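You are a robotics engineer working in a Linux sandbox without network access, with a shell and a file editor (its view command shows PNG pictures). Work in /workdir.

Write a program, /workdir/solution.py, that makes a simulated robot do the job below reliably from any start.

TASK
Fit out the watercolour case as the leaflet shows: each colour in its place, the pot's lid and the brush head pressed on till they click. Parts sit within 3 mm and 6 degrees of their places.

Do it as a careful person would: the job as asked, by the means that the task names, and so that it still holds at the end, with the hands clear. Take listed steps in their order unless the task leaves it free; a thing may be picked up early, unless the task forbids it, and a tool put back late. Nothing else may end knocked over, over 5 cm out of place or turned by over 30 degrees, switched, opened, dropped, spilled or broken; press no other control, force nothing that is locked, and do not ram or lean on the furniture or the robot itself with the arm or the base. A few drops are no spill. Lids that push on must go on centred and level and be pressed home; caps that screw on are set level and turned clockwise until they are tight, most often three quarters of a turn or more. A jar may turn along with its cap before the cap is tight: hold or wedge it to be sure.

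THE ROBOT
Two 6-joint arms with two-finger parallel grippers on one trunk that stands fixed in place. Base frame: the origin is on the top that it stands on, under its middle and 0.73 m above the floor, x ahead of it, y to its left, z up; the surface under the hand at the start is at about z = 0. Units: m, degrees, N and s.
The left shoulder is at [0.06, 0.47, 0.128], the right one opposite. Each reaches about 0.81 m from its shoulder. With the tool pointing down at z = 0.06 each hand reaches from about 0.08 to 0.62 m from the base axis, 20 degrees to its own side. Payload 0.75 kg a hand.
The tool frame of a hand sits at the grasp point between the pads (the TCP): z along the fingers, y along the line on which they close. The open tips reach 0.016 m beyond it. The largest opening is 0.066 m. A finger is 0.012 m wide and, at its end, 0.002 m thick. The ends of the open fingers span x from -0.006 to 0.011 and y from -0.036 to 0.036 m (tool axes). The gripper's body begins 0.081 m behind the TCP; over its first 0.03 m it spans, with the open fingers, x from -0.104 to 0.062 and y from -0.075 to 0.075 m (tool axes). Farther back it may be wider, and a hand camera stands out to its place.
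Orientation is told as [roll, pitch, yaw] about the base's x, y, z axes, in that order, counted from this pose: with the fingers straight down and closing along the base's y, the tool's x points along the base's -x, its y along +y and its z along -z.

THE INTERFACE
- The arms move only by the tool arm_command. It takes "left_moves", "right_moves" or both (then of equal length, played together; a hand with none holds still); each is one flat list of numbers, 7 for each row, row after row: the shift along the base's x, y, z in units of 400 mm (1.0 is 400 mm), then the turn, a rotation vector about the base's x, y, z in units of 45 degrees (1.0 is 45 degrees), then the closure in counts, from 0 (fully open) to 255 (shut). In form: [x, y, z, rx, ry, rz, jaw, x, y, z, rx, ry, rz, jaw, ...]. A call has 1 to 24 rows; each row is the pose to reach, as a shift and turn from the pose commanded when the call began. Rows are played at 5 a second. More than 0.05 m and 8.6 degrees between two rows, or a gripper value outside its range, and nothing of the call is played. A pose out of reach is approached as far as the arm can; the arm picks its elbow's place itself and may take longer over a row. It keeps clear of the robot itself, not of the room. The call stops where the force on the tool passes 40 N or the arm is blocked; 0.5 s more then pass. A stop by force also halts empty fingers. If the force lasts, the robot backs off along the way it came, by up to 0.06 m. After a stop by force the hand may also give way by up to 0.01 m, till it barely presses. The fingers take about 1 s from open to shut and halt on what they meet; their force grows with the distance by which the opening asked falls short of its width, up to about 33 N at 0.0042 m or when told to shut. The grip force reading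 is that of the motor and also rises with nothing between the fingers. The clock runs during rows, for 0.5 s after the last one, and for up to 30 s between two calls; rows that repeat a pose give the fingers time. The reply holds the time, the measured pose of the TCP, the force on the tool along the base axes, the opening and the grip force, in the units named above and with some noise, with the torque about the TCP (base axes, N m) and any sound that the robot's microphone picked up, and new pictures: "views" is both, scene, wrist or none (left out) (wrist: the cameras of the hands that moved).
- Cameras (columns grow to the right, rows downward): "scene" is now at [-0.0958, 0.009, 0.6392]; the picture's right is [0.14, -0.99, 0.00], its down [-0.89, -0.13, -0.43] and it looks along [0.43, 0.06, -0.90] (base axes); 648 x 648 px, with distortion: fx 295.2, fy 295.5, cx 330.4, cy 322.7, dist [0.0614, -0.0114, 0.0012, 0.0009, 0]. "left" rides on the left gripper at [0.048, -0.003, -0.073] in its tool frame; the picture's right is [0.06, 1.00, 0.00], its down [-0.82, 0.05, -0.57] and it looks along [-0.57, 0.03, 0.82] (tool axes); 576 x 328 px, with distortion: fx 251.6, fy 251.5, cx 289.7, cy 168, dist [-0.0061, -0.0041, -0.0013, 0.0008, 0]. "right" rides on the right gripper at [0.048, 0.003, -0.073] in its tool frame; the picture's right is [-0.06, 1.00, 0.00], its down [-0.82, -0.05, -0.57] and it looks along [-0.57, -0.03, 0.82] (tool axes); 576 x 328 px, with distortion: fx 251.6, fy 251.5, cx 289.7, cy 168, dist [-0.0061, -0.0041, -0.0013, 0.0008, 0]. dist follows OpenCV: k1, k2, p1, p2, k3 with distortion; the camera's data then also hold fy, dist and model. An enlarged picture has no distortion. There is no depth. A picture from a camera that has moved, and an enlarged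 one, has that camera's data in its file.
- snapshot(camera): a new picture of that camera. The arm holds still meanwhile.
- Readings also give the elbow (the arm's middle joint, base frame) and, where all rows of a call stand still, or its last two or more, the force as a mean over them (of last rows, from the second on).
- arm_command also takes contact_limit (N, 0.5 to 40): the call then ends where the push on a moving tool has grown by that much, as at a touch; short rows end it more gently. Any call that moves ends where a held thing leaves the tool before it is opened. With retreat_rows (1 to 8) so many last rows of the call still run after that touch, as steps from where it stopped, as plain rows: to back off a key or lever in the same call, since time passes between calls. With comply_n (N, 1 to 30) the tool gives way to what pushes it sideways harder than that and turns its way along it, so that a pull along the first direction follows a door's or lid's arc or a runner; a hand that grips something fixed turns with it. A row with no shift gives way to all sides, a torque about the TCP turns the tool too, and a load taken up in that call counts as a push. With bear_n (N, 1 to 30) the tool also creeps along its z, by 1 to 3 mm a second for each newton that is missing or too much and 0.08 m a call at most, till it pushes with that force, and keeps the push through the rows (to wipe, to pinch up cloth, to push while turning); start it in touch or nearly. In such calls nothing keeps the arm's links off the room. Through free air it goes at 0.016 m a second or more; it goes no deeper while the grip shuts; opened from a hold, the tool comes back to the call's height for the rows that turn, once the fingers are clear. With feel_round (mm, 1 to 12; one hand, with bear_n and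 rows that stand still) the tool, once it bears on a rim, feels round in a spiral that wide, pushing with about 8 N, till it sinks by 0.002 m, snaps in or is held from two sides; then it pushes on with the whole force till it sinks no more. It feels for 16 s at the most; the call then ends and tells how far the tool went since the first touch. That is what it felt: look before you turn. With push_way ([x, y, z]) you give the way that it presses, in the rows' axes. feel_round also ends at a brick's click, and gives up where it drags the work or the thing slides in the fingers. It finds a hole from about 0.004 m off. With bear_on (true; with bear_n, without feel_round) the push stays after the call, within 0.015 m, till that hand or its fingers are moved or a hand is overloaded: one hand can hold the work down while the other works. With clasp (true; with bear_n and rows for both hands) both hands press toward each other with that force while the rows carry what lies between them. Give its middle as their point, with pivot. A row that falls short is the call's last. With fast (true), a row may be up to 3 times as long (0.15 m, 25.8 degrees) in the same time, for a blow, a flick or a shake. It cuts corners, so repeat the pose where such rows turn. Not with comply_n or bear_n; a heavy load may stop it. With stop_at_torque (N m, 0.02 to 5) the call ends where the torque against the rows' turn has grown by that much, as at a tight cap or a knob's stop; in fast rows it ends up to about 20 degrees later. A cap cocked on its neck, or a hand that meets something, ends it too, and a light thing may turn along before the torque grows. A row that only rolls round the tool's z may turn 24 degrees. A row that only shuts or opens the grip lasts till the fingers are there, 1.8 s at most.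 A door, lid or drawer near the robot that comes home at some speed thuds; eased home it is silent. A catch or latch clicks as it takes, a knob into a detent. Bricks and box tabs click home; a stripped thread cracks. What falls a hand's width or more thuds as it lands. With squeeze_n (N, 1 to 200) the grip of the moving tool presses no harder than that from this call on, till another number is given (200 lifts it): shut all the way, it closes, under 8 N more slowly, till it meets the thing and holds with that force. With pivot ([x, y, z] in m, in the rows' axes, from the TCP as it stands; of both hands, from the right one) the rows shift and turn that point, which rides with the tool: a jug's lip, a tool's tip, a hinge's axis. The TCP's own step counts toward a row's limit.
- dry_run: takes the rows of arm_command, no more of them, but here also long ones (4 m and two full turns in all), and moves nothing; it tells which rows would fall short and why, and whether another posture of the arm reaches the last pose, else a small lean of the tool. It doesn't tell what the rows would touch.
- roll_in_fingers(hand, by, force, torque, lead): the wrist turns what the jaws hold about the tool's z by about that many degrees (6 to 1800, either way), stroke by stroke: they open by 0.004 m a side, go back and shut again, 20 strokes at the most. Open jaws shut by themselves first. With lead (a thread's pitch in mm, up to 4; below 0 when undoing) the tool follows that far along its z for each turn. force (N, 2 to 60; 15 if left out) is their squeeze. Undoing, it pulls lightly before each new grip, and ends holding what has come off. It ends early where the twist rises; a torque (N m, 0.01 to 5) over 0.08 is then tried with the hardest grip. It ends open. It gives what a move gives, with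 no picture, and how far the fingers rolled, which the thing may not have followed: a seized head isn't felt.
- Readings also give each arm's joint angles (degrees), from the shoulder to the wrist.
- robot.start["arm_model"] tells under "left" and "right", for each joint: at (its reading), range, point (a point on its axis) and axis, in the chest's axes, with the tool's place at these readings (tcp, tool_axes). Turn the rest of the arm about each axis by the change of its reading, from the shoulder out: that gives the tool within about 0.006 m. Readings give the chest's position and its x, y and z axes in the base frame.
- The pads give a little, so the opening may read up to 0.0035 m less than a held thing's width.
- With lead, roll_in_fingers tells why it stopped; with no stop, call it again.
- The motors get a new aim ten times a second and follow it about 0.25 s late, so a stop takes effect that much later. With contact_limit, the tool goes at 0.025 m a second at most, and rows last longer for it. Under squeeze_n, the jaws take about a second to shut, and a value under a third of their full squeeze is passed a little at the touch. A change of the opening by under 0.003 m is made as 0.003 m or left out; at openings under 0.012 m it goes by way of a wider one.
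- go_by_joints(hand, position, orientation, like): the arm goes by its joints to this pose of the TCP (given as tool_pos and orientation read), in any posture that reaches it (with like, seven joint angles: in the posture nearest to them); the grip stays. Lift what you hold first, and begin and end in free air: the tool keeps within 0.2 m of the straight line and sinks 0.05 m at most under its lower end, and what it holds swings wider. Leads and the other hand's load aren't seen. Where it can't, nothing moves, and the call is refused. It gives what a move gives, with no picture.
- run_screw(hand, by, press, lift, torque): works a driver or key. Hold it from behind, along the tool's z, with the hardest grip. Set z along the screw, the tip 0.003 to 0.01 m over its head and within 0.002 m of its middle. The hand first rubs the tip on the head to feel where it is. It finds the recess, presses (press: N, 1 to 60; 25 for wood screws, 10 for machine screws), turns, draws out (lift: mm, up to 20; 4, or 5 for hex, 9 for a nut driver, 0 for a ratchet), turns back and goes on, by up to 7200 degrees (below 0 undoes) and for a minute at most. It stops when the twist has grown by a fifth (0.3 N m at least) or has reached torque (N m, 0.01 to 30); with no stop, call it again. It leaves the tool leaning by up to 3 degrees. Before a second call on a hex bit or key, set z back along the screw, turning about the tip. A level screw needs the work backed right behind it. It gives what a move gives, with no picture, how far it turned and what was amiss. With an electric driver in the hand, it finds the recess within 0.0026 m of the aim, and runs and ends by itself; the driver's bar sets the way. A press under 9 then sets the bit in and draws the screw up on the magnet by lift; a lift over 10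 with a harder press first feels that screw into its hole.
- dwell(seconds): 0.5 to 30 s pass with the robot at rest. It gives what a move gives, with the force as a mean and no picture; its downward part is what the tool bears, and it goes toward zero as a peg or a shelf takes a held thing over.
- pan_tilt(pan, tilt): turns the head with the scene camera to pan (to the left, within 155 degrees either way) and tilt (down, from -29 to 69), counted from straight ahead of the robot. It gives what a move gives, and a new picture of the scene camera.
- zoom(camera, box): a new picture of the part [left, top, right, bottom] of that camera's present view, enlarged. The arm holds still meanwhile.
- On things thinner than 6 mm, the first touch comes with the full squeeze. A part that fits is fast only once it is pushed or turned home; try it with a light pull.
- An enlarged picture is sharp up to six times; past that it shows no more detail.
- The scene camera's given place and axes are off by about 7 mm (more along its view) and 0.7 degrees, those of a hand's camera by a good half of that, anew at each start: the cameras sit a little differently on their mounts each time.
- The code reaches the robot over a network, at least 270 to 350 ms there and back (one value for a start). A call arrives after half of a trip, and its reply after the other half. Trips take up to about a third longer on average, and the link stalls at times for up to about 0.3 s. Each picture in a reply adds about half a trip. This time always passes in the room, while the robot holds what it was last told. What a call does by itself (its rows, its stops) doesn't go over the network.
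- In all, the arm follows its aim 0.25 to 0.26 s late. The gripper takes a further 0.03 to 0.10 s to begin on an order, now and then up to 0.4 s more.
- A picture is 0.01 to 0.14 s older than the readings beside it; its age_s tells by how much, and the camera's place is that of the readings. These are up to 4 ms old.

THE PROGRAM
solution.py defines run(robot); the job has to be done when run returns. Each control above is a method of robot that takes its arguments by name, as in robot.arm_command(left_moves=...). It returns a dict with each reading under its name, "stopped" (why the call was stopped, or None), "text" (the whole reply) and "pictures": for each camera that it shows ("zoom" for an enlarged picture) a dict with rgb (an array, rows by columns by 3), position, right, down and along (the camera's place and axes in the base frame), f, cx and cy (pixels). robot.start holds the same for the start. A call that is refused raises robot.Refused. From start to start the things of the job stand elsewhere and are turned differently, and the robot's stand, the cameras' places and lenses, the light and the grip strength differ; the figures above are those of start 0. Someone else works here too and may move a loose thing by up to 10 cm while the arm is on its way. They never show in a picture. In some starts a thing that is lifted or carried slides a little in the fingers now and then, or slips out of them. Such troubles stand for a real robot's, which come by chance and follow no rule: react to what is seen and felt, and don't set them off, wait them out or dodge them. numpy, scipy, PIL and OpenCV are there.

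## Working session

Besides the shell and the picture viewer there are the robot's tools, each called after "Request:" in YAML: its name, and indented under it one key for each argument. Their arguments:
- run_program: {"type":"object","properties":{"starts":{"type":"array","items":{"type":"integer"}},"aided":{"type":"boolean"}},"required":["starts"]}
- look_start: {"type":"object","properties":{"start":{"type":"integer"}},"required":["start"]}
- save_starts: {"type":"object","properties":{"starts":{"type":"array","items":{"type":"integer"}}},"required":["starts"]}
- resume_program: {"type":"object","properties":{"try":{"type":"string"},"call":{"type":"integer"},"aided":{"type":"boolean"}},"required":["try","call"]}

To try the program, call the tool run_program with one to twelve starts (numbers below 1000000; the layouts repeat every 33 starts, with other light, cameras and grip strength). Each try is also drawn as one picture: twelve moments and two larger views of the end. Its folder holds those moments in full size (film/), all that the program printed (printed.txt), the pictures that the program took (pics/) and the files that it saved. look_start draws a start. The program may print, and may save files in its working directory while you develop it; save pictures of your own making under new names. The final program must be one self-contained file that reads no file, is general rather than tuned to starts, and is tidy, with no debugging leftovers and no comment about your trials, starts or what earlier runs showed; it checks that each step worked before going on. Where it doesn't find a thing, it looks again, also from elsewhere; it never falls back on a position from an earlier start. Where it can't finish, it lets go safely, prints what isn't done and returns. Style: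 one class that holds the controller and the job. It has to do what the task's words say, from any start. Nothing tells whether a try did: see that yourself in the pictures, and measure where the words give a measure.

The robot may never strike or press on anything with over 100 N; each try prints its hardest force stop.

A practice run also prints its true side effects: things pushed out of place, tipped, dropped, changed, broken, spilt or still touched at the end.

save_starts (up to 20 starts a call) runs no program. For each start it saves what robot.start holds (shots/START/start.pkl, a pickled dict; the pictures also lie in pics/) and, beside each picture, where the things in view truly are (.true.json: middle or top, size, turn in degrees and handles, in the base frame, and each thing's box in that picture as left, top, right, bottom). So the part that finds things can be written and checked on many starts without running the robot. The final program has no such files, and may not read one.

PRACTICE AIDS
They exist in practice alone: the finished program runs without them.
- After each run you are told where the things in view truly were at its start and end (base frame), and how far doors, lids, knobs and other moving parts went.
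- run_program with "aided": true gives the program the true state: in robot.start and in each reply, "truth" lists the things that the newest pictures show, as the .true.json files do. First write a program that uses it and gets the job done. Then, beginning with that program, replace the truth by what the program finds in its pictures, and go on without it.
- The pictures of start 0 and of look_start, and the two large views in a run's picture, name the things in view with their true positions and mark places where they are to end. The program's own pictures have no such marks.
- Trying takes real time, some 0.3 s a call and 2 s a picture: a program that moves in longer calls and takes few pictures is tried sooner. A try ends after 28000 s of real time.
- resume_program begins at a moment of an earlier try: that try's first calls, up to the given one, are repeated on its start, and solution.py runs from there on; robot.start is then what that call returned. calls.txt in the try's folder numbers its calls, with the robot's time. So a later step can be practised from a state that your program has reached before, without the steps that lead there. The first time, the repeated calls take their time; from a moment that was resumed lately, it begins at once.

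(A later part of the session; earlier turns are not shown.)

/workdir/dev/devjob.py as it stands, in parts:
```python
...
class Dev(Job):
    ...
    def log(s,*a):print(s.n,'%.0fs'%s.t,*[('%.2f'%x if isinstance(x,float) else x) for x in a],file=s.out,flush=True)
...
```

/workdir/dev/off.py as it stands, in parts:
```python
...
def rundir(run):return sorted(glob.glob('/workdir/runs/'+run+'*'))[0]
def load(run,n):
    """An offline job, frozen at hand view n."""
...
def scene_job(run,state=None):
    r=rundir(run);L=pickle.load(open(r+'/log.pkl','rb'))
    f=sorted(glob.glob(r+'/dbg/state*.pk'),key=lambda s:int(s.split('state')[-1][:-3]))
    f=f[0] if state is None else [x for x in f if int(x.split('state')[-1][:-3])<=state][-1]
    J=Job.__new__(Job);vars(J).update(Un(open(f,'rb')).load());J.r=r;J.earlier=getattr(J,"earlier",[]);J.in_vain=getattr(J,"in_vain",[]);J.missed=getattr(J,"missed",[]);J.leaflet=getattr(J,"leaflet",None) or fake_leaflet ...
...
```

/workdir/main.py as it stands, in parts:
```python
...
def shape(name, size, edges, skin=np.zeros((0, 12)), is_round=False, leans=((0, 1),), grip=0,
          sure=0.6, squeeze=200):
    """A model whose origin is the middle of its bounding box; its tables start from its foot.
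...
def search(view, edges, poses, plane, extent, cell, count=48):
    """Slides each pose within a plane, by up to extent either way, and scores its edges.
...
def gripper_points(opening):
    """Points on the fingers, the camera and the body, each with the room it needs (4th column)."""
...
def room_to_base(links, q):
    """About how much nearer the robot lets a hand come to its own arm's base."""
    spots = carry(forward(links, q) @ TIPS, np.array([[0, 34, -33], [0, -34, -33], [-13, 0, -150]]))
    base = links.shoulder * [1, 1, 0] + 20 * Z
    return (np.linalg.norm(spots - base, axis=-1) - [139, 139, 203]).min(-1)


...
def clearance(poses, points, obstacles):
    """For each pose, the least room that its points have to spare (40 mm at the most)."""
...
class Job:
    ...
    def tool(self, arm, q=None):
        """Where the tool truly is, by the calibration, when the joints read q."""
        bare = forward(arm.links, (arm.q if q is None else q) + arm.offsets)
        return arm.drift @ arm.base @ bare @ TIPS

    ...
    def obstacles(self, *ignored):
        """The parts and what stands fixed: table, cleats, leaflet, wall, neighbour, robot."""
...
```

View /tmp/a.png

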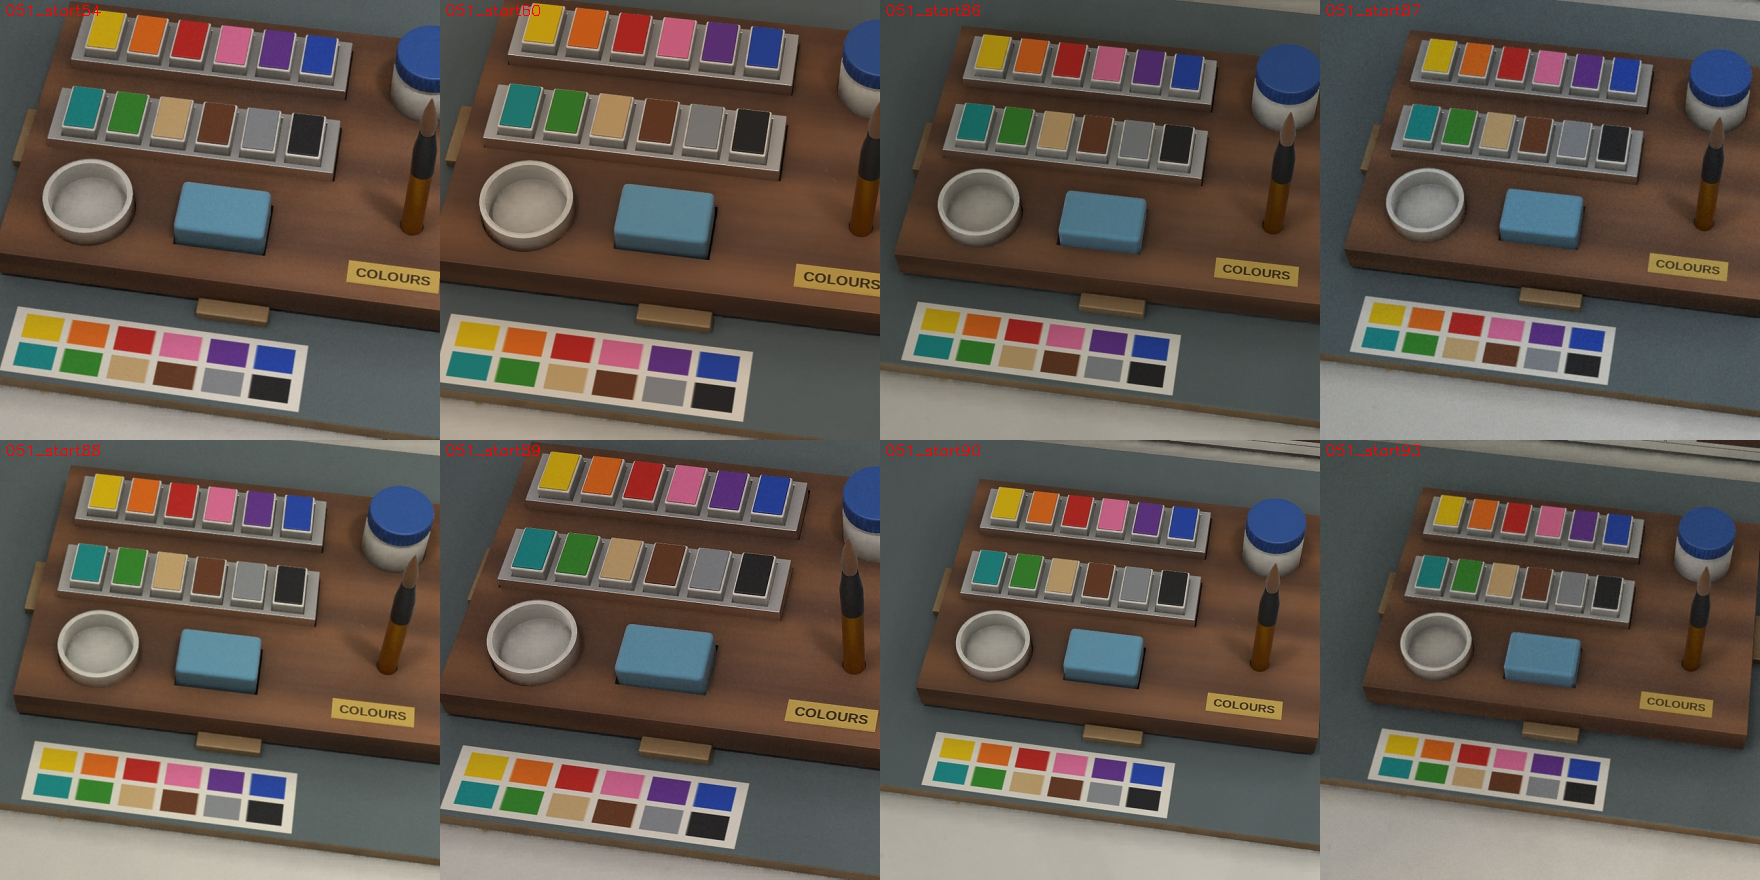

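```bash
cd /workdir; sed -n '/^5[6-9] /,/^66 /p' runs/051_start89/log.txt | cut -c1-200 | head -40; echo; sed -n '/^14[0-9] /,/^17[0-9] /p' runs/051_start93/log.txt | cut -c1-160 | head -90
```

```text
56 540s   reg 0.10 0.65 [ 2.11 -0.18 -0.68 -0.04  0.02 -0.2 ] base [ 0.46 -0.19 -0.14]
57 543s   grasp 0.74 [ 0.06  0.01 -0.11 -0.01  0.1   0.03]
58 543s   reg 0.10 0.68 [ 2.17 -0.28 -1.   -0.07  0.05 -0.29] base [-0.07 -0.01 -0.09]
58 550s   plunge True 3 h 4.0 [ 0.2  0.3  0.2 -0.2  0. ] -> [0.6 0.1 1.7] f [-1.  2.  3.]
58 551s   lower -2.50 [0.56 0.06 1.74 0.03] -> [ 0.86  0.17 -0.9   0.01 -0.2   0.13] f [-1.  0.  5.]
59 558s   reg 0.12 0.73 [ 2.07 -0.07 -1.04 -0.09  0.05 -0.23] base [0.15 0.01 0.09]
60 558s CHECK orange pan True 0.77 [-0.  -0.3 -0.2 -0.1  0.2 -0. ] orange red 2.18
60 558s state 255
60 558s dry 6 ok [0] no [-2]
60 558s == plan red pan left final 12.73 lean [22. 22.] [189. 556.   7.] [421. 223.  47.]
61 572s refind 0.63 [ 1.  -0.1  0.4  0.1  0.   0.4] red [0.   6.74]
61 578s STOPPED stopped in row 4 (left hand): the force on the tool passed its limit at 47 N (the readings are from after the stop); the commanded pose is now the measured one
61 578s took 38.50 31.00
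61 578s TROUBLE stopped in row 4 (left hand): the force on the tool passed its limit at 47 N (the readings are from after the stop); the commanded pose is now the measured one
62 640s inspect [ 174.65 -152.26   15.02] [('dish', 0.77, array([ 176.04, -151.72,   14.98]), np.float64(0.97))]
63 658s inspect [535.84 300.68  10.55] []
64 664s inspect [350.73 286.69  57.09] []
65 669s inspect [387.86 270.73  51.7 ] []
67 681s inspect [217.5  172.29  18.44] []
67 681s inspect [207.72 165.41  29.48] []
69 694s inspect [198.33 294.13  23.34] []
69 694s inspect [249.05 277.83  40.58] []
70 709s inspect [568.61 -48.13   6.99] []
70 709s inspect [721.34 396.82   6.99] []
70 709s inspect [727.61 -75.02   7.09] []
71 724s inspect [387.41 243.06  52.03] []
71 724s inspect [742.28 -48.4   15.51] []
71 724s survey [('stand', 0.64), ('pan', 0.66)] missing ['pan']
71 724s state 330
71 724s == plan pink pan left final 3.40 lean [0. 0.] [165. 290.   7.] [419. 197.  47.]
72 732s refind 0.81 [ 1.8 -0.6  1.  -0.5 -0.4 -0.2] pink [0.  6.5]
72 741s took 18.90 20.00
73 745s   grasp 0.70 [ 0.38  0.05 -0.12  0.01 -0.81 -0.01]
74 745s   reg 0.36 0.65 [ 0.7   0.41 -1.4  -0.09 -0.03 -0.11] base [-0.29  0.12 -0.1 ]
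75 749s   grasp 0.67 [-0.09  0.03  0.17 -0.   -0.17  0.03]
76 749s   reg 0.41 0.62 [ 0.71  0.53 -1.67 -0.02 -0.06 -0.04] base [0.03 0.26 0.03]
76 756s   plunge True 3 h 5.0 [ 0.4 -0.3  0.1  0.3  0.1] -> [-0.2 -0.7  2.1] f [-2.  2.  2.]
76 757s   lower -2.50 [-0.11 -0.7   2.1   0.19] -> [ 0.29 -0.12 -0.93 -0.06 -0.12 -0.31] f [ 7. -4. -0.]
77 763s   reg 0.36 0.66 [ 0.45 -0.07 -1.18 -0.11 -0.03 -0.09] base [ 0.19 -0.27  0.08]
78 763s CHECK pink pan True 0.79 [ 0.5  0.1 -1.3  0.3 -1.4 -0.1] pink brown 2.80

140 1189s   reg 0.29 0.29 [-0.15 -0.6  -0.52  0.03  0.09 -0.32]
141 1189s CHECK block True 0.85 [-0.6 -0.2  0.9  0.1 -0.1  0.1]
141 1189s state 635
141 1189s == plan pot right final 3.04 lean [15. 15.] [ 547. -188.   24.] [407. -16.  49.]
142 1202s refind 0.85 [-1.1  0.5  0.2 -0.2  0.2 -0.1]
142 1214s took 40.80 42.00
143 1217s   grasp 0.79 [ 1.13 -0.02 -0.6  -0.04  0.12  0.01]
144 1217s   reg 0.44 0.44 [ 1.54 -0.16 -0.32 -0.08  0.07 -0.11]
145 1223s   grasp 0.79 [ 0.03  0.01 -0.05  0.   -0.01 -0.  ]
146 1223s   reg 0.43 0.43 [ 1.45 -0.52 -0.56 -0.11  0.05 -0.09]
146 1231s   plunge False 4 h 4.2 [ 0.1  0.   0.1 -0.2 -0.6] -> [ 0.4  0.2 10.6] f [-2. -3.  1.]
146 1236s   rub 2.20 [-0.9 -1.2  8.1 -0.3  0.2  0.1] f [2. 4. 5.]
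147 1236s   grasp 0.75 [-0.12 -0.01 -0.07  0.   -1.3  -0.  ]
147 1238s   lower 4.50 [-1.38 -1.31  8.26  0.11] -> [-0.17 -1.27  6.94  0.14 -0.13 -0.03] f [-7. -8. -1.]
147 1240s   lower 0.50 [-0.17 -1.27  6.94 -0.03] -> [ 0.21 -0.39  6.11  0.36 -0.14 -0.19] f [-2. -4.  2.]
148 1240s   grasp 0.75 [-0.    0.01 -0.01 -0.01  0.    0.  ]
148 1240s   NOT HOME [-0.5 -0.3  5.9  0.3 -0.2 -0.2]
149 1242s   grasp 0.80 [-0.1  -0.01  0.06  0.03 -0.18 -0.01]
150 1242s   reg 0.43 0.43 [ 1.45 -0.41 -0.49 -0.08  0.07 -0.07]
150 1254s   plunge True 7 h 5.5 [-0.3  0.2  0.   0.3  0.3] -> [-0.2 -0.2  7.8] f [-3. -3.  1.]
151 1254s   grasp 0.76 [ 0.07 -0.   -0.03  0.    0.1  -0.  ]
151 1257s   lower 4.50 [-1.03 -0.53  8.22  0.39] -> [ 0.88  0.12  3.47  0.35 -0.11  0.13] f [4. 5. 2.]
151 1258s   lower 0.50 [0.88 0.12 3.47 0.13] -> [ 0.58  0.14  0.67  0.4  -0.24  0.13] f [5. 5. 6.]
152 1258s   grasp 0.75 [ 0.34  0.01 -0.47 -0.1   3.5   0.03]
152 1258s   HOME [-0.1 -0.3  1.  -2.6  1.6  0.1]
153 1266s   reg 0.39 0.39 [ 0.55 -0.95  0.04 -0.03  0.   -0.01]
154 1266s CHECK pot True 0.84 [-0.4 -0.2  0.3 -0.1 -0.1  0. ]
154 1266s state 682
154 1266s == plan lid right final 3.62 lean [15. 15.] [  34. -227.    6.] [407. -16.  71.]
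155 1272s refind 0.90 [ 1.4 -0.2  0.9 -0.  -0.2  0. ]
155 1284s took 40.00 41.00
156 1290s   grasp 0.74 [ 0.66 -0.12 -0.79  1.8   0.9   0.45]
157 1290s   reg 0.54 0.42 [ 0.62 -0.97 -0.66 -0.02 -0.16 -0.04] base [ 0.5   0.43 -0.  ]
158 1293s   grasp 0.80 [-0.03  0.08 -0.01 -0.04 -0.37 -0.01]
159 1293s   reg 0.41 0.57 [ 2.5  -1.1   0.28 -0.06  0.07 -0.21] base [-1.28 -0.96 -0.  ]
159 1300s   plunge False 4 h 3.5 [0.2 0.1 0.2 0.1 0.3] -> [0.6 0.5 9.3] f [-3. -2.  4.]
159 1305s   rub 2.20 [ 0.1 -0.3  7.4  0.2 -0.2 -0.1] f [3. 2. 8.]
159 1310s   rub 3 [ 0.3 -0.3  7.4  0.3 -0.  -0.1] f [3. 3. 8.]
159 1315s   rub 3.80 [ 0.3 -0.7  7.4  0.2 -0.  -0.1] f [-0. -1.  6.]
160 1315s   grasp 0.80 [ 0.2   0.1   0.11 -0.02  0.5  -0.  ]
161 1315s   reg 0.52 0.22 [ 0.62 -0.9  -0.66 -0.01 -0.17 -0.06] base [1.12 1.16 0.  ]
161 1318s   lower 1.40 [-2.33 -2.33  6.17  0.06] -> [-1.13  0.41  7.12  0.56 -0.25  0.21] f [-7. -9.  2.]
161 1319s     p [-1.5 -0.6  6.7  0.   0.  -0. ] [2. 2. 7.]
161 1321s     p [-1.5 -0.9  6.4 -0.1  0.  -0. ] [ 1.  1. 11.]
161 1322s     p [-1.6 -1.2  6.2 -0.3  0.2  0.1] [-3. -2. 12.]
161 1324s     p [-1.5 -1.4  4.9 -0.2  0.1 -0. ] [ 0.  2. 18.]
161 1325s     p [-2.1 -1.4  4.5 -0.3  0.1  0.1] [-3. -3. 18.]
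161 1326s     p [-2.  -3.5 -3.  -0.9  0.4 -0. ] [ 2.  2. 17.]
161 1328s     p [-1.2 -4.6 -8.6 -0.9  0.4 -0.3] [ 9. 10. 23.]
161 1328s TROUBLE the lid has missed its seat
162 1336s   grasp 0.37 [ 0.67 -0.65 -2.25  0.08 -1.02  0.02]
162 1342s   lower -3.00 [-0.48 -0.09  5.83 -0.31] -> [ 0.78  0.53  3.16  0.3  -0.04 -0.22] f [-5. -3. 10.]
162 1357s survey [('stand', 0.59), ('handle', 0.56)] missing []
162 1357s state 738
162 1357s == plan lid right final 3.11 lean [15. 15.] [ 423. -117.   18.] [407. -14.  71.]
163 1378s refind 0.76 [-1.  -0.3  0.7 -0.1  0.4 -0.1]
163 1389s took 40.00 41.00
164 1393s   grasp 0.72 [-1.14 -0.02 -1.03 -0.16  0.95  0.04]
165 1393s   reg 0.32 0.68 [ 1.23  0.52 -0.42 -0.19  0.1  -0.07] base [-0.87 -1.06  0.  ]
166 1396s   grasp 0.72 [-0.08 -0.01  0.14  0.02 -0.21 -0.01]
167 1396s   reg 0.34 0.59 [ 1.09  0.34 -0.51 -0.09  0.11  0.02] base [-0.01 -0.14 -0.  ]
167 1404s   plunge True 4 h 4.9 [-0.3 -0.1  0.2  0.1  0.3] -> [-0.2  0.   6.3] f [-2. -2.  2.]
167 1406s   lower 1.40 [-0.17 -0.    6.29  0.37] -> [-0.11 -0.91  1.33  0.25 -0.03 -0.13] f [ 0. -1.  2.]
167 1408s   lower -2.60 [-0.11 -0.91  1.33 -0.13] -> [ 1.15  1.01  0.88  0.6  -0.42  0.23] f [-7. -9.  1.]
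167 1409s     p [ 0.3  0.1  0.4  0.2 -0.2  0.2] [2. 2. 8.]
167 1410s     p [-0.  -0.2  0.   0.2 -0.1  0.1] [ 2.  4. 11.]
167 1410s HEARD snap
167 1412s     p [-0.1 -0.4 -0.8  0.2 -0.   0.2] [ 6.  7. 14.]
167 1412s   HOME [-0.1 -0.4 -0.8  0.2 -0.   0.2]
168 1418s   reg 0.38 0.53 [ 1.18  0.44 -0.67 -0.16  0.2  -0.11] base [ 0.23 -0.01  0.  ]
169 1418s CHECK lid True 0.74 [-0.1 -0.1 -0.7 -0.3  0.6 -0. ]
169 1418s state 768
169 1418s == plan brush handle right final 2.17 lean [22. 22.] [ 328. -292.   52.] [312. -14.  61.]
170 1426s refind 0.80 [-3.4  3.9 -0.2 -0.1  0.2  0.1]
```

```bash
cd /workdir; grep -E "plan|CHECK|REVIEW.*(pink|black|blue|block)|TROUBLE|took|HEARD|STUCK" runs/051_start60/log.txt | sed -n '/pink pan/,$p' | cut -c1-150 | tail -n +1 | awk 'NR<6 || /^(1[2-9][0-9]|2[0-9][0-9]) /'
```

```text
60 578s == plan pink pan left stage 42.84 lean [8. 7.] [221. 515.  10.] [388. 274.  22.]
61 600s took 12.50 14.00
62 616s == plan pink pan left stage 15.19 lean [53. 38.] [388. 273.  22.] [394. 260.  19.]
63 643s took 29.90 31.00
64 662s == plan pink pan left final 2.45 lean [7. 7.] [394. 260.  19.] [412. 107.  47.]
120 1104s took 30.00 31.00
126 1134s CHECK grey pan True 0.79 [-0.1  0.5  0.2 -0.3 -0.2 -0. ] grey white 0.95
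126 1134s == plan black pan left final 3.82 lean [15. 15.] [504.  77.  19.] [352.  56.  47.]
127 1152s took 30.00 31.00
133 1177s CHECK black pan True 0.61 [-0.1 -0.7  1.7  0.5 -0.5  0.3] black grey 1.62
133 1177s == plan dish left final 6.50 lean [24. 22.] [ 179. -176.   16.] [294. 171.  40.]
134 1199s took 0.00 50.00
134 1199s TROUBLE stopped in row 6 (left hand): the held thing left the tool; the commanded pose is now the measured one
134 1212s == plan block left final 3.92 lean [23. 23.] [486.  16.  23.] [293.  94.  41.]
135 1263s took 28.10 32.00
141 1290s CHECK block False 0.83 [ 0.3 -2.3  3.7 -7.9 -0.   0.3]
141 1290s == plan block left final 0.99 lean [8. 0.] [293.  91.  45.] [293.  94.  41.]
144 1301s CHECK block False 0.81 [ 0.3 -2.   4.4 -9.5  0.2  0.5]
144 1318s took 28.10 32.00
150 1341s CHECK block True 0.81 [ 0.9  1.1  0.6  0.2 -0.1  0.3]
150 1341s == plan dish left final 6.50 lean [26. 22.] [ 180. -176.   17.] [293. 170.  40.]
151 1368s took 48.50 50.00
159 1396s CHECK dish True 0.76 [ 0.2 -0.3  0.9  0.1  0.5  0.1]
159 1396s == plan pot right final 3.28 lean [15. 15.] [ 546. -182.   24.] [404. -11.  49.]
160 1420s took 41.10 42.00
168 1454s CHECK pot True 0.84 [ 0.2 -0.3 -0.  -0.2  0.2  0. ]
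168 1454s == plan lid right final 3.60 lean [15. 15.] [  33. -224.    6.] [404. -11.  71.]
169 1472s took 40.20 41.00
173 1498s HEARD snap
175 1506s CHECK lid True 0.84 [-0.2 -0.7 -0.5 -0.   0.1 -0.1]
175 1506s == plan brush handle right final 2.17 lean [22. 22.] [ 325. -285.   52.] [308. -11.  61.]
176 1524s took 10.70 12.00
184 1558s CHECK brush handle True 0.77 [ 0.2 -0.4 -0.2  0.1  0.  -0.1]
184 1558s == plan brush head right final 3.31 lean [23. 22.] [ 244. -284.   41.] [308. -11. 119.]
185 1580s took 11.10 12.00
191 1638s HEARD snap
193 1646s CHECK brush head True 0.77 [ 0.2 -0.3  0.1 -0.7  0.4  0. ]
196 1653s REVIEW pink pan True 0.55 [ 0.6  0.3 -0.1  0.6 -0.1 -0.7] pink beige 3.05
198 1653s REVIEW blue pan True 0.83 [-1.   0.6 -0.1  0.3 -1.3 -0.2] blue purple 3.87
199 1653s REVIEW teal pan True 0.79 [-0.2 -0.9  0.   0.4 -1.5 -0.6] teal blue 4.07
200 1653s REVIEW green pan True 0.70 [-0.4 -0.6 -0.1  0.5 -1.4 -0.8] green black 4.33
204 1653s REVIEW black pan False 0.54 [-0.7 -1.3  2.3 -3.8  5.8  0.4] black grey 2.95
206 1653s REVIEW block False 0.65 [-0.9  0.1  3.  -2.3  6.3 -0.3]
211 1671s CHECK black pan False 0.66 [-0.   1.4  0.9 14.9  0.2  0.6] black grey 2.15
213 1676s CHECK dish True 0.84 [ 0.6 -0.4  0.7  0.1 -0.1  0. ]
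215 1682s CHECK block True 0.72 [1.  0.4 0.2 0.1 0.1 0. ]
215 1690s == plan black pan left final 5.27 lean [ 8. 22.] [351.  56.  48.] [351.  54.  47.]
216 1697s == plan black pan left final 6.62 lean [ 6. 30.] [351.  54.  52.] [351.  54.  47.]
219 1701s CHECK black pan False 0.82 [-0.1  2.   2.1 20.9  0.8 -0. ] black grey 0.86
219 1716s took 30.00 31.00
225 1745s CHECK black pan True 0.85 [-0.1  0.2 -0.4  0.5  0.2 -0.2] black grey 1.66
228 1751s REVIEW pink pan False 0.62 [-0.8  0.9  2.  10.7 -0.6 -0.3] pink beige 3.05
230 1751s REVIEW blue pan True 0.83 [-1.1  0.6 -0.1  0.3 -1.3 -0.2] blue purple 3.90
231 1751s REVIEW teal pan True 0.78 [-0.6 -0.5  0.   0.3 -1.5 -0.6] teal blue 4.08
232 1751s REVIEW green pan True 0.76 [-0.8 -0.3 -0.2  0.1 -1.2 -0.7] green black 4.33
236 1751s REVIEW black pan True 0.83 [-1.1 -0.2 -0.2  0.4 -0.2 -0.3] black grey 2.73
238 1751s REVIEW block False 0.65 [-0.9  0.1  3.  -2.2  6.3 -0.3]
243 1770s CHECK pink pan False 0.56 [ 1.   0.4  3.2  5.2 -3.5  0.7] pink brown 2.97
245 1775s CHECK dish True 0.82 [ 0.4 -0.4  0.5  0.3  0.   0. ]
247 1780s CHECK block False 0.63 [ 1.7  1.6  1.9 -3.3 -5.4  1.5]
247 1789s == plan pink pan left final 3.41 lean [4. 8.] [412. 107.  51.] [411. 107.  48.]
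248 1795s == plan pink pan left final 4.22 lean [ 1. 15.] [411. 111.  50.] [411. 107.  48.]
251 1799s CHECK pink pan False 0.72 [ 0.   1.5  2.2 16.2  0.2  0. ] pink brown 2.90
251 1816s took 30.00 31.00
257 1843s CHECK pink pan True 0.72 [ 0.1  0.3  1.1 -0.4  0.2  0. ] pink brown 2.91
257 1843s == plan block left final 1.70 lean [6. 0.] [295.  95.  43.] [293.  93.  41.]
258 1854s == plan block left final 1.93 lean [5. 8.] [294.  89.  47.] [293.  93.  41.]
261 1858s CHECK block True 0.81 [ 0.7 -0.   1.3  0.7  0.3  0.2]
264 1865s REVIEW pink pan True 0.82 [-0.1 -0.8  0.1  0.1 -1.3  0. ] pink beige 2.95
266 1865s REVIEW blue pan True 0.82 [ 0.2 -0.4  0.1  0.3 -1.2  0.1] blue purple 3.89
267 1865s REVIEW teal pan True 0.78 [-0.7 -0.5  0.   0.3 -1.5 -0.5] teal blue 4.08
268 1865s REVIEW green pan True 0.76 [-0.7 -0.2 -0.2  0.2 -1.6 -0.7] green black 4.34
272 1865s REVIEW black pan True 0.83 [-1.1 -0.2 -0.2  0.4 -0.2 -0.3] black grey 2.74
274 1865s REVIEW block True 0.61 [ 0.6  0.6  0.1 -0.1 -0.  -0. ]
279 1884s CHECK dish True 0.83 [ 0.4 -0.4  0.5  0.2  0.1  0. ]
```

```bash
cd /workdir/dev; python3 - <<'P'
from off import *
r=rundir('051_start89');L=pickle.load(open(r+'/log.pkl','rb'))
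J=scene_job('051_start89',255)
a=J.arms[0];ob=J.obstacles()
for i,p in enumerate(L['pics']):
    if p['arm']=='left' and 565<p['t']<590 or (p['arm']=='left' and p['t']>720 and room_to_base(a.links,p['q'])<22):
        q=p['q'];T=J.tool(a,q)
        print(i,p['t'],'q',(q/DEG).round(),'aim',(p['aim']/DEG).round(),'room %.0f aimroom %.0f'%(room_to_base(a.links,q),room_to_base(a.links,p['aim'])),T[:3,3].round(),T[:3,0].round(2),T[:3,2].round(2),np.round(p['f']),np.round(p['m'],1),p['held'],'cl %.0f'%clearance(T[None],gripper_points(39),ob[10:14])[0])
P
grep -n "red pan" ../runs/051_start89/log.txt | cut -c1-200
```

```text
150 568.2 q [-32.  14.  96.   1.  69.  58.] aim [-32.  12.  95.   1.  69.  58.] room 262 aimroom 268 [423. 246.  92.] [0.01 1.   0.  ] [ 0.01  0.   -1.  ] [ 2. -1. -2.] [ 0.  -0.1  0. ] False cl 40
151 572.0 q [ 18. -12. 142.  12.  68.  24.] aim [ 19. -13. 142.  12.  68.  24.] room 23 aimroom 25 [207. 552.  45.] [-0.9   0.21  0.37] [-0.36  0.09 -0.93] [ 5.  2. -1.] [-0.1  0.  -0. ] False cl 36
152 574.7 q [ 20.  -9. 145.  13.  61.  24.] aim [ 20.  -9. 145.  13.  61.  23.] room 10 aimroom 10 [198. 555.  20.] [-0.9   0.2   0.38] [-0.37  0.08 -0.92] [ 1. -1.  3.] [-0.1  0.1  0. ] False cl 29
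153 576.5 q [ 20.  -8. 146.  14.  60.  22.] aim [ 21.  -8. 147.  14.  58.  22.] room 9 aimroom 5 [198. 556.  15.] [-0.91  0.19  0.37] [-0.36  0.09 -0.93] [ 5. -7. 37.] [0.5 0.4 0. ] False cl 28
154 578.1 q [ 20.  -9. 146.  14.  60.  22.] aim [ 21.  -7. 147.  14.  58.  23.] room 9 aimroom 2 [198. 556.  16.] [-0.91  0.19  0.37] [-0.36  0.09 -0.93] [-3. -4.  6.] [ 0.2 -0.1 -0. ] False cl 28
155 579.8 q [ 20.  -9. 146.  14.  60.  22.] aim [ 20.  -9. 146.  14.  59.  22.] room 9 aimroom 10 [198. 556.  16.] [-0.91  0.19  0.37] [-0.36  0.09 -0.93] [-3. -3.  4.] [ 0.1 -0.1  0.1] False cl 28
156 581.2 q [ 20.  -9. 146.  14.  60.  22.] aim [ 20.  -9. 146.  14.  59.  22.] room 9 aimroom 10 [198. 556.  16.] [-0.91  0.19  0.37] [-0.36  0.1  -0.93] [-2. -1.  2.] [-0.1  0.1  0. ] False cl 28
157 583.6 q [ 20. -14. 142.  13.  70.  25.] aim [ 20. -15. 141.  13.  70.  25.] room 24 aimroom 28 [202. 559.  54.] [-0.91  0.19  0.38] [-0.37  0.1  -0.93] [ 0. -1. -3.] [ 0.1 -0.1  0.1] False cl 33
158 586.2 q [ 26. -20. 105.   0.  95.   1.] aim [ 26. -20. 103.  -0.  95.   0.] room 219 aimroom 227 [295. 566. 242.] [-0.91 -0.41  0.04] [-0.04 -0.02 -1.  ] [ 0. -0. -4.] [ 0.1 -0.1 -0.1] False cl 40
241 876.9 q [ 23. -19. 145.  10.  63.  30.] aim [ 23. -20. 145.  10.  64.  29.] room 18 aimroom 19 [203. 553.  46.] [-0.94  0.21  0.25] [-0.25  0.06 -0.97] [ 4.  2. -0.] [ 0.  -0.1 -0.1] False cl 20
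242 879.2 q [ 24. -15. 149.  11.  57.  29.] aim [ 25. -15. 149.  11.  57.  29.] room 6 aimroom 7 [196. 556.  20.] [-0.95  0.2   0.26] [-0.25  0.06 -0.97] [0. 0. 3.] [-0.1  0.1 -0. ] False cl 15
243 881.1 q [ 25. -14. 150.  11.  53.  29.] aim [ 25. -14. 150.  11.  53.  29.] room 2 aimroom 2 [193. 556.   8.] [-0.94  0.21  0.25] [-0.25  0.06 -0.97] [ 1. -1.  3.] [-0.   0.   0.1] False cl 11
244 882.5 q [ 25. -14. 150.  11.  53.  29.] aim [ 25. -14. 150.  11.  53.  29.] room 1 aimroom 5 [193. 556.   8.] [-0.94  0.21  0.25] [-0.25  0.06 -0.97] [-1. -1. -1.] [ 0.1 -0.  -0. ] False cl 11
245 883.9 q [ 25. -14. 150.  11.  53.  29.] aim [ 25. -14. 150.  11.  53.  29.] room 1 aimroom 5 [193. 556.   8.] [-0.94  0.21  0.26] [-0.25  0.06 -0.97] [ 0. -0.  0.] [ 0.1 -0.1  0. ] False cl 10
82:60 558s == plan red pan left final 12.73 lean [22. 22.] [189. 556.   7.] [421. 223.  47.]
140:92 863s == plan red pan left final 11.45 lean [15. 15.] [189. 556.   7.] [419. 223.  47.]
151:99 921s CHECK red pan True 0.87 [-0.5 -0.8 -0.2 -0.3  0.4 -0.1] red orange 2.21
375:218 1757s REVIEW red pan True 0.75 [-1.  -0.5 -0.2 -0.2 -1.1 -0.6] red orange 3.02
```

```bash
cd /workdir; sed -n '/^64 662s/,/== plan/p' runs/051_start60/log.txt | cut -c1-170; sed -n '/^126 1134s == plan/,/== plan/p' runs/051_start60/log.txt | cut -c1-170; python3 - <<'P'
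import glob,re,numpy as np
for kind in('CHECK','REVIEW'):
    v=[]
    for f in glob.glob('runs/0[45]*/log.txt'):
        if f[5:8]<'042':continue
        for l in open(f):
            m=re.search(kind+r' (\w+) pan True ([\d.]+) \[(.*?)\]',l)
            if m:v.append((float(m[2]),f[5:-8],m[1],l.split()[0],*map(float,m[3].split())))
    a=np.array([x[0] for x in v]);print(kind,len(a),np.percentile(a,[0,1,2,5,10,25,50,90]).round(2))
    for x in sorted(v)[:14]:print('  ',x)
    z=np.array([x[6] for x in v]);print('z',np.percentile(z,[0,1,5,50,95,99,100]))
P
ls runs/051_start60/dbg | grep check | tr '\n' ' '
```

```text
64 662s state 320
64 662s == plan pink pan left final 2.45 lean [7. 7.] [394. 260.  19.] [412. 107.  47.]
126 1134s == plan black pan left final 3.82 lean [15. 15.] [504.  77.  19.] [352.  56.  47.]
127 1140s refind 0.83 [-0.9  2.4 -0.3 -0.9 -0.   0.3] black [0.   5.17]
127 1152s took 30.00 31.00
128 1156s   grasp 0.74 [-2.88  0.45  1.54  0.02 -2.16 -0.09]
129 1156s   reg 0.48 0.50 [ 0.46 -1.01 -0.12 -0.16 -0.22 -0.07] base [-0.27 -0.09  0.09]
130 1159s   grasp 0.68 [-0.58  0.12  0.82  0.03 -0.5  -0.01]
131 1159s   reg 0.52 0.45 [ 0.32 -1.17 -0.28 -0.22 -0.27 -0.07] base [-0.13  0.   -0.03]
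131 1169s   plunge True 6 h 5.7 [ 0.4  0.   0.3  0.5 -0. ] -> [-0.1  0.3  2. ] f [-3.  3.  3.]
131 1171s   lower -2.50 [-0.05  0.27  2.01 -0.05] -> [ 0.39 -0.27  1.85 -0.13 -0.1  -0.09] f [ 6. -6.  3.]
132 1177s   reg 0.49 0.58 [ 0.44 -0.66 -0.63 -0.14 -0.18 -0.03] base [0.17 0.62 0.27]
133 1177s CHECK black pan True 0.61 [-0.1 -0.7  1.7  0.5 -0.5  0.3] black grey 1.62
133 1177s state 606
133 1177s == plan dish left final 6.50 lean [24. 22.] [ 179. -176.   16.] [294. 171.  40.]
CHECK 344 [0.58 0.64 0.67 0.69 0.71 0.74 0.78 0.85]
   (0.58, '051_start60', 'pink', '73', 0.1, -0.3, 1.4, 0.5, -0.6, 0.4)
   (0.6, '050_start53', 'beige', '133', -0.7, 0.6, 1.6, 1.0, 0.7, -0.1)
   (0.61, '051_start60', 'black', '133', -0.1, -0.7, 1.7, 0.5, -0.5, 0.3)
   (0.63, '051_start60', 'beige', '110', 0.2, 0.5, 0.3, -0.4, 0.4, -0.6)
   (0.65, '051_start90', 'green', '129', 0.5, 0.1, -0.3, -0.2, 1.0, -0.2)
   (0.66, '049_start21', 'black', '131', 0.4, 0.1, -0.0, -0.2, -0.1, 0.4)
   (0.66, '049_start26', 'yellow', '44', 1.4, -0.1, -0.2, -0.4, 0.3, 0.1)
   (0.67, '049_start26', 'grey', '121', 0.3, 0.9, -0.4, 0.7, 0.3, -0.1)
   (0.67, '051_start87', 'grey', '117', 0.3, 0.6, 0.0, 0.2, 0.2, -0.4)
   (0.67, '051_start90', 'teal', '140', -0.1, 0.7, -0.3, 0.3, -0.0, 0.1)
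   (0.68, '049_start23', 'beige', '131', 0.3, 0.4, 0.2, -0.4, 0.1, 0.1)
   (0.68, '050_start58', 'blue', '83', -0.2, -1.3, 1.2, 0.9, -0.2, 0.1)
   (0.68, '050_start59', 'beige', '96', 0.0, 0.5, -0.3, -0.3, 0.1, -0.4)
   (0.68, '051_start90', 'beige', '94', 0.0, 0.5, -0.2, -0.2, 0.1, 0.0)
z [-1.3   -1.1   -0.885 -0.15   0.485  1.314  1.7  ]
REVIEW 413 [0.55 0.67 0.69 0.71 0.73 0.76 0.79 0.83]
   (0.55, '051_start60', 'pink', '196', 0.6, 0.3, -0.1, 0.6, -0.1, -0.7)
   (0.64, '051_start93', 'brown', '194', -0.9, 0.7, -0.2, 0.2, -0.1, 0.4)
   (0.67, '043_start84', 'beige', '182', -1.3, 0.7, 0.0, 0.3, -1.4, -0.2)
   (0.67, '050_start56', 'brown', '190', -1.4, 0.1, -0.3, 0.1, 0.7, -0.3)
   (0.67, '051_start89', 'beige', '224', -1.3, -0.4, 0.1, 0.7, -1.5, -0.4)
   (0.68, '043_start102', 'teal', '174', -0.1, 0.2, -0.3, -0.1, -0.9, -0.4)
   (0.68, '049_start23', 'beige', '208', -0.7, 0.2, 0.1, 0.7, -1.6, -0.2)
   (0.68, '050_start55', 'brown', '220', -1.1, 0.1, -0.2, 0.5, -0.6, -0.1)
   (0.69, '043_start100', 'beige', '172', -0.8, 0.2, 0.0, 0.3, -1.3, 0.0)
   (0.69, '043_start101', 'brown', '206', -0.8, -0.1, -0.2, 0.1, 0.0, 0.3)
   (0.69, '049_start23', 'green', '207', -0.6, -0.3, -0.1, -0.6, -1.3, -0.2)
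   (0.69, '049_start26', 'beige', '188', -0.9, 0.2, 0.1, 0.7, -1.4, -0.2)
   (0.7, '043_start100', 'beige', '203', -0.8, 0.2, 0.1, 0.3, -1.4, 0.0)
   (0.7, '043_start100', 'pink', '167', -0.6, 1.0, -0.3, 0.2, -1.2, -0.2)
z [-0.9  -0.6  -0.5  -0.1   0.04  0.1   0.3 ]
028_check.png 037_check.png 044_check.png 053_check.png 060_check.png 073_check.png 080_check.png 087_check.png 096_check.png 103_check.png 110_check.png 117_check.png 126_check.png 133_check.png 141_check.png 144_check.png 150_check.png 159_check.png 168_check.png 175_check.png 184_check.png 193_check.png 194_check.png 195_check.png 196_check.png 197_check.png 198_check.png 199_check.png 200_check.png 201_check.png 202_check.png 203_check.png 204_check.png 205_check.png 206_check.png 207_check.png 208_check.png 209_check.png 211_check.png 213_check.png 215_check.png 219_check.png 225_check.png 226_check.png 227_check.png 228_check.png 229_check.png 230_check.png 231_check.png 232_check.png 233_check.png 234_check.png 235_check.png 236_check.png 237_check.png 238_check.png 239_check.png 240_check.png 241_check.png 243_check.png 245_check.png 247_check.png 251_check.png 257_check.png 261_check.png 262_check.png 263_check.png 264_check.png 265_check.png 266_check.png 267_check.png 268_check.png 269_check.png 270_check.png 271_check.png 272_check.png 273_check.png 274_check.png 275_check.png 276_check.png 277_check.png 279_check.png 
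```

```bash
cd /workdir; sed -n '/^6[5-9] /,/^74 /p' runs/051_start60/log.txt | cut -c1-170 | head -16;  sed -n '/== plan beige/,/CHECK/p' runs/050_start53/log.txt | tail -8| cut -c1-170; grep beige runs/050_start53/log.txt | tail -3;  sed -n '/== plan blue/,/CHECK/p' runs/050_start58/log.txt | head -14| cut -c1-170; cd dev; python3 - <<'P'
import cv2,numpy as np
fs=['051_start60/dbg/073','051_start60/dbg/133','050_start53/dbg/133','050_start58/dbg/083','051_start60/dbg/196','051_start60/dbg/228']
ims=[cv2.imread(f'/workdir/runs/{f}_check.png') for f in fs]
ims=[cv2.resize(i,(640,int(640*i.shape[0]/i.shape[1]))) for i in ims]
H=max(i.shape[0] for i in ims);
r1=np.hstack(ims[:3]);r2=np.hstack([np.pad(i,((0,H-i.shape[0]),(0,0),(0,0))) for i in ims[3:]])
cv2.imwrite('/tmp/a.png',np.vstack([r1,r2]))
P
```

```text
65 666s refind 0.89 [ 0.4 -1.5  1.   1.8 -0.8  0.4] pink [0.   5.44]
65 675s took 30.00 31.00
66 682s   grasp 0.76 [-1.63 -0.01  1.11 -0.01 -1.01 -0.03]
67 682s   reg 0.27 0.63 [ 1.24 -1.35 -0.43  0.04 -0.12 -0.18] base [ 0.15  0.38 -0.07]
68 686s   grasp 0.77 [-0.03 -0.07  0.06 -0.    0.   -0.05]
69 686s   reg 0.28 0.60 [ 0.87 -1.49 -0.22  0.14 -0.19 -0.17] base [ 0.03 -0.05  0.01]
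69 690s   plunge False 2 h 4.3 [ 0.1 -0.3  0.1 -0.1  0.1] -> [ 0.4 -0.2  4.2] f [-6.  6.  2.]
69 695s   rub 2.20 [-0.2  0.   3.6 -0.1 -0.1 -0.1] f [ 1. -1.  7.]
69 700s   rub 3 [-0.2 -0.3  3.6 -0.1 -0.3 -0.1] f [-2.  0.  7.]
69 705s   rub 3.80 [-0.3  0.6  3.5  0.2 -0.3 -0.2] f [ 0. -1.  6.]
70 705s   grasp 0.69 [-1.74 -0.32  2.38 -0.12 -2.   -0.12]
71 705s   reg 0.38 0.66 [ 0.79 -1.33 -0.52  0.04 -0.22 -0.12] base [ 0.52 -0.11  0.14]
71 708s   lower -2.50 [-0.22  0.43  0.85 -0.21] -> [-0.98 -0.51  1.01 -0.25 -0.08 -0.36] f [-7.  6.  2.]
72 714s   reg 0.25 0.68 [ 1.01 -0.89 -0.67  0.03 -0.09 -0.04] base [0.03 0.21 0.05]
73 714s CHECK pink pan True 0.58 [ 0.1 -0.3  1.4  0.5 -0.6  0.4] pink brown 2.98
73 714s state 349
114 1011s   plunge False 7 h 4.1 [-0.2  0.3 -0.2 -0.   0. ] -> [ 0.4 -0.1  4.4] f [-1.  2.  8.]
114 1016s   rub 2.20 [ 0.  -0.9  0.1 -0.2  0.1  0.1] f [ 0. -1.  2.]
115 1022s   reg 0.34 0.64 [ 2.72 -0.46 -0.06 -0.03  0.19 -0.32] base [-0.05  0.07  0.26]
116 1022s CHECK brown pan True 0.78 [-0.4  0.3 -0.1  0.2  0.1  0.2] brown beige 0.96
130 1125s == plan beige pan left final 3.38 lean [6. 0.] [352. 128.  50.] [354. 126.  47.]
131 1131s refind 0.65 [-1.3 -0.2  0.6 -1.1  5.6 -0.8] beige [0.3  4.28]
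132 1131s   reg 0.32 0.61 [ 2.66 -0.81 -0.42  0.01  0.26 -0.74] base [-0.22  0.04 -0.14]
133 1131s CHECK beige pan True 0.60 [-0.7  0.6  1.6  1.   0.7 -0.1] beige brown 2.25
187 1499s REVIEW pink pan True 0.82 [-1.2  0.9 -0.2  0.5 -1.3  0. ] pink beige 2.89
192 1499s REVIEW beige pan True 0.80 [-1.2  0.1 -0.   0.2 -1.4 -0. ] beige white 2.54
193 1499s REVIEW brown pan True 0.81 [-1.4  0.4 -0.2  0.2 -0.1  0.3] brown beige 2.73
72 729s == plan blue pan left stage 12.86 lean [ 3. 37.] [526. 155.  15.] [480. 172.  19.]
73 744s refind 0.77 [ 1.6  2.8  0.1 -0.3 -1.  -0.9] blue [0.   7.61]
73 761s took 18.80 20.00
74 772s   grasp 0.84 [-2.53  0.02 -1.24  0.12 -0.9   0.27]
74 780s   lower -3.00 [ 0.17 -0.63  5.82 -0.09] -> [ 2.89 -2.13  2.56 -0.66 -0.29 -0.04] f [-0.  2.  7.]
74 787s state 358
74 787s == plan blue pan left final 3.64 lean [15. 15.] [483. 170.  19.] [412.   7.  47.]
75 793s refind 0.86 [-1.2  0.4  0.8  0.3 -1.1  0.1] blue [0.   6.01]
75 803s took 29.90 31.00
76 808s   grasp 0.76 [-2.03 -0.07  1.14  0.04 -1.42 -0.13]
77 808s   reg 0.46 0.47 [ 3.14 -0.31 -1.06 -0.07 -0.1  -0.15] base [ 0.19 -0.23 -0.09]
78 813s   grasp 0.76 [ 0.06  0.01 -0.11 -0.05  0.08 -0.04]
79 813s   reg 0.47 0.38 [ 3.09 -0.77 -1.33 -0.02 -0.02 -0.07] base [-0.15  0.4   0.06]
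79 824s   plunge False 5 h 4.1 [ 0.4 -0.1  0.3  0.   0. ] -> [-0.1 -0.8  3.2] f [-7.  7.  1.]
```

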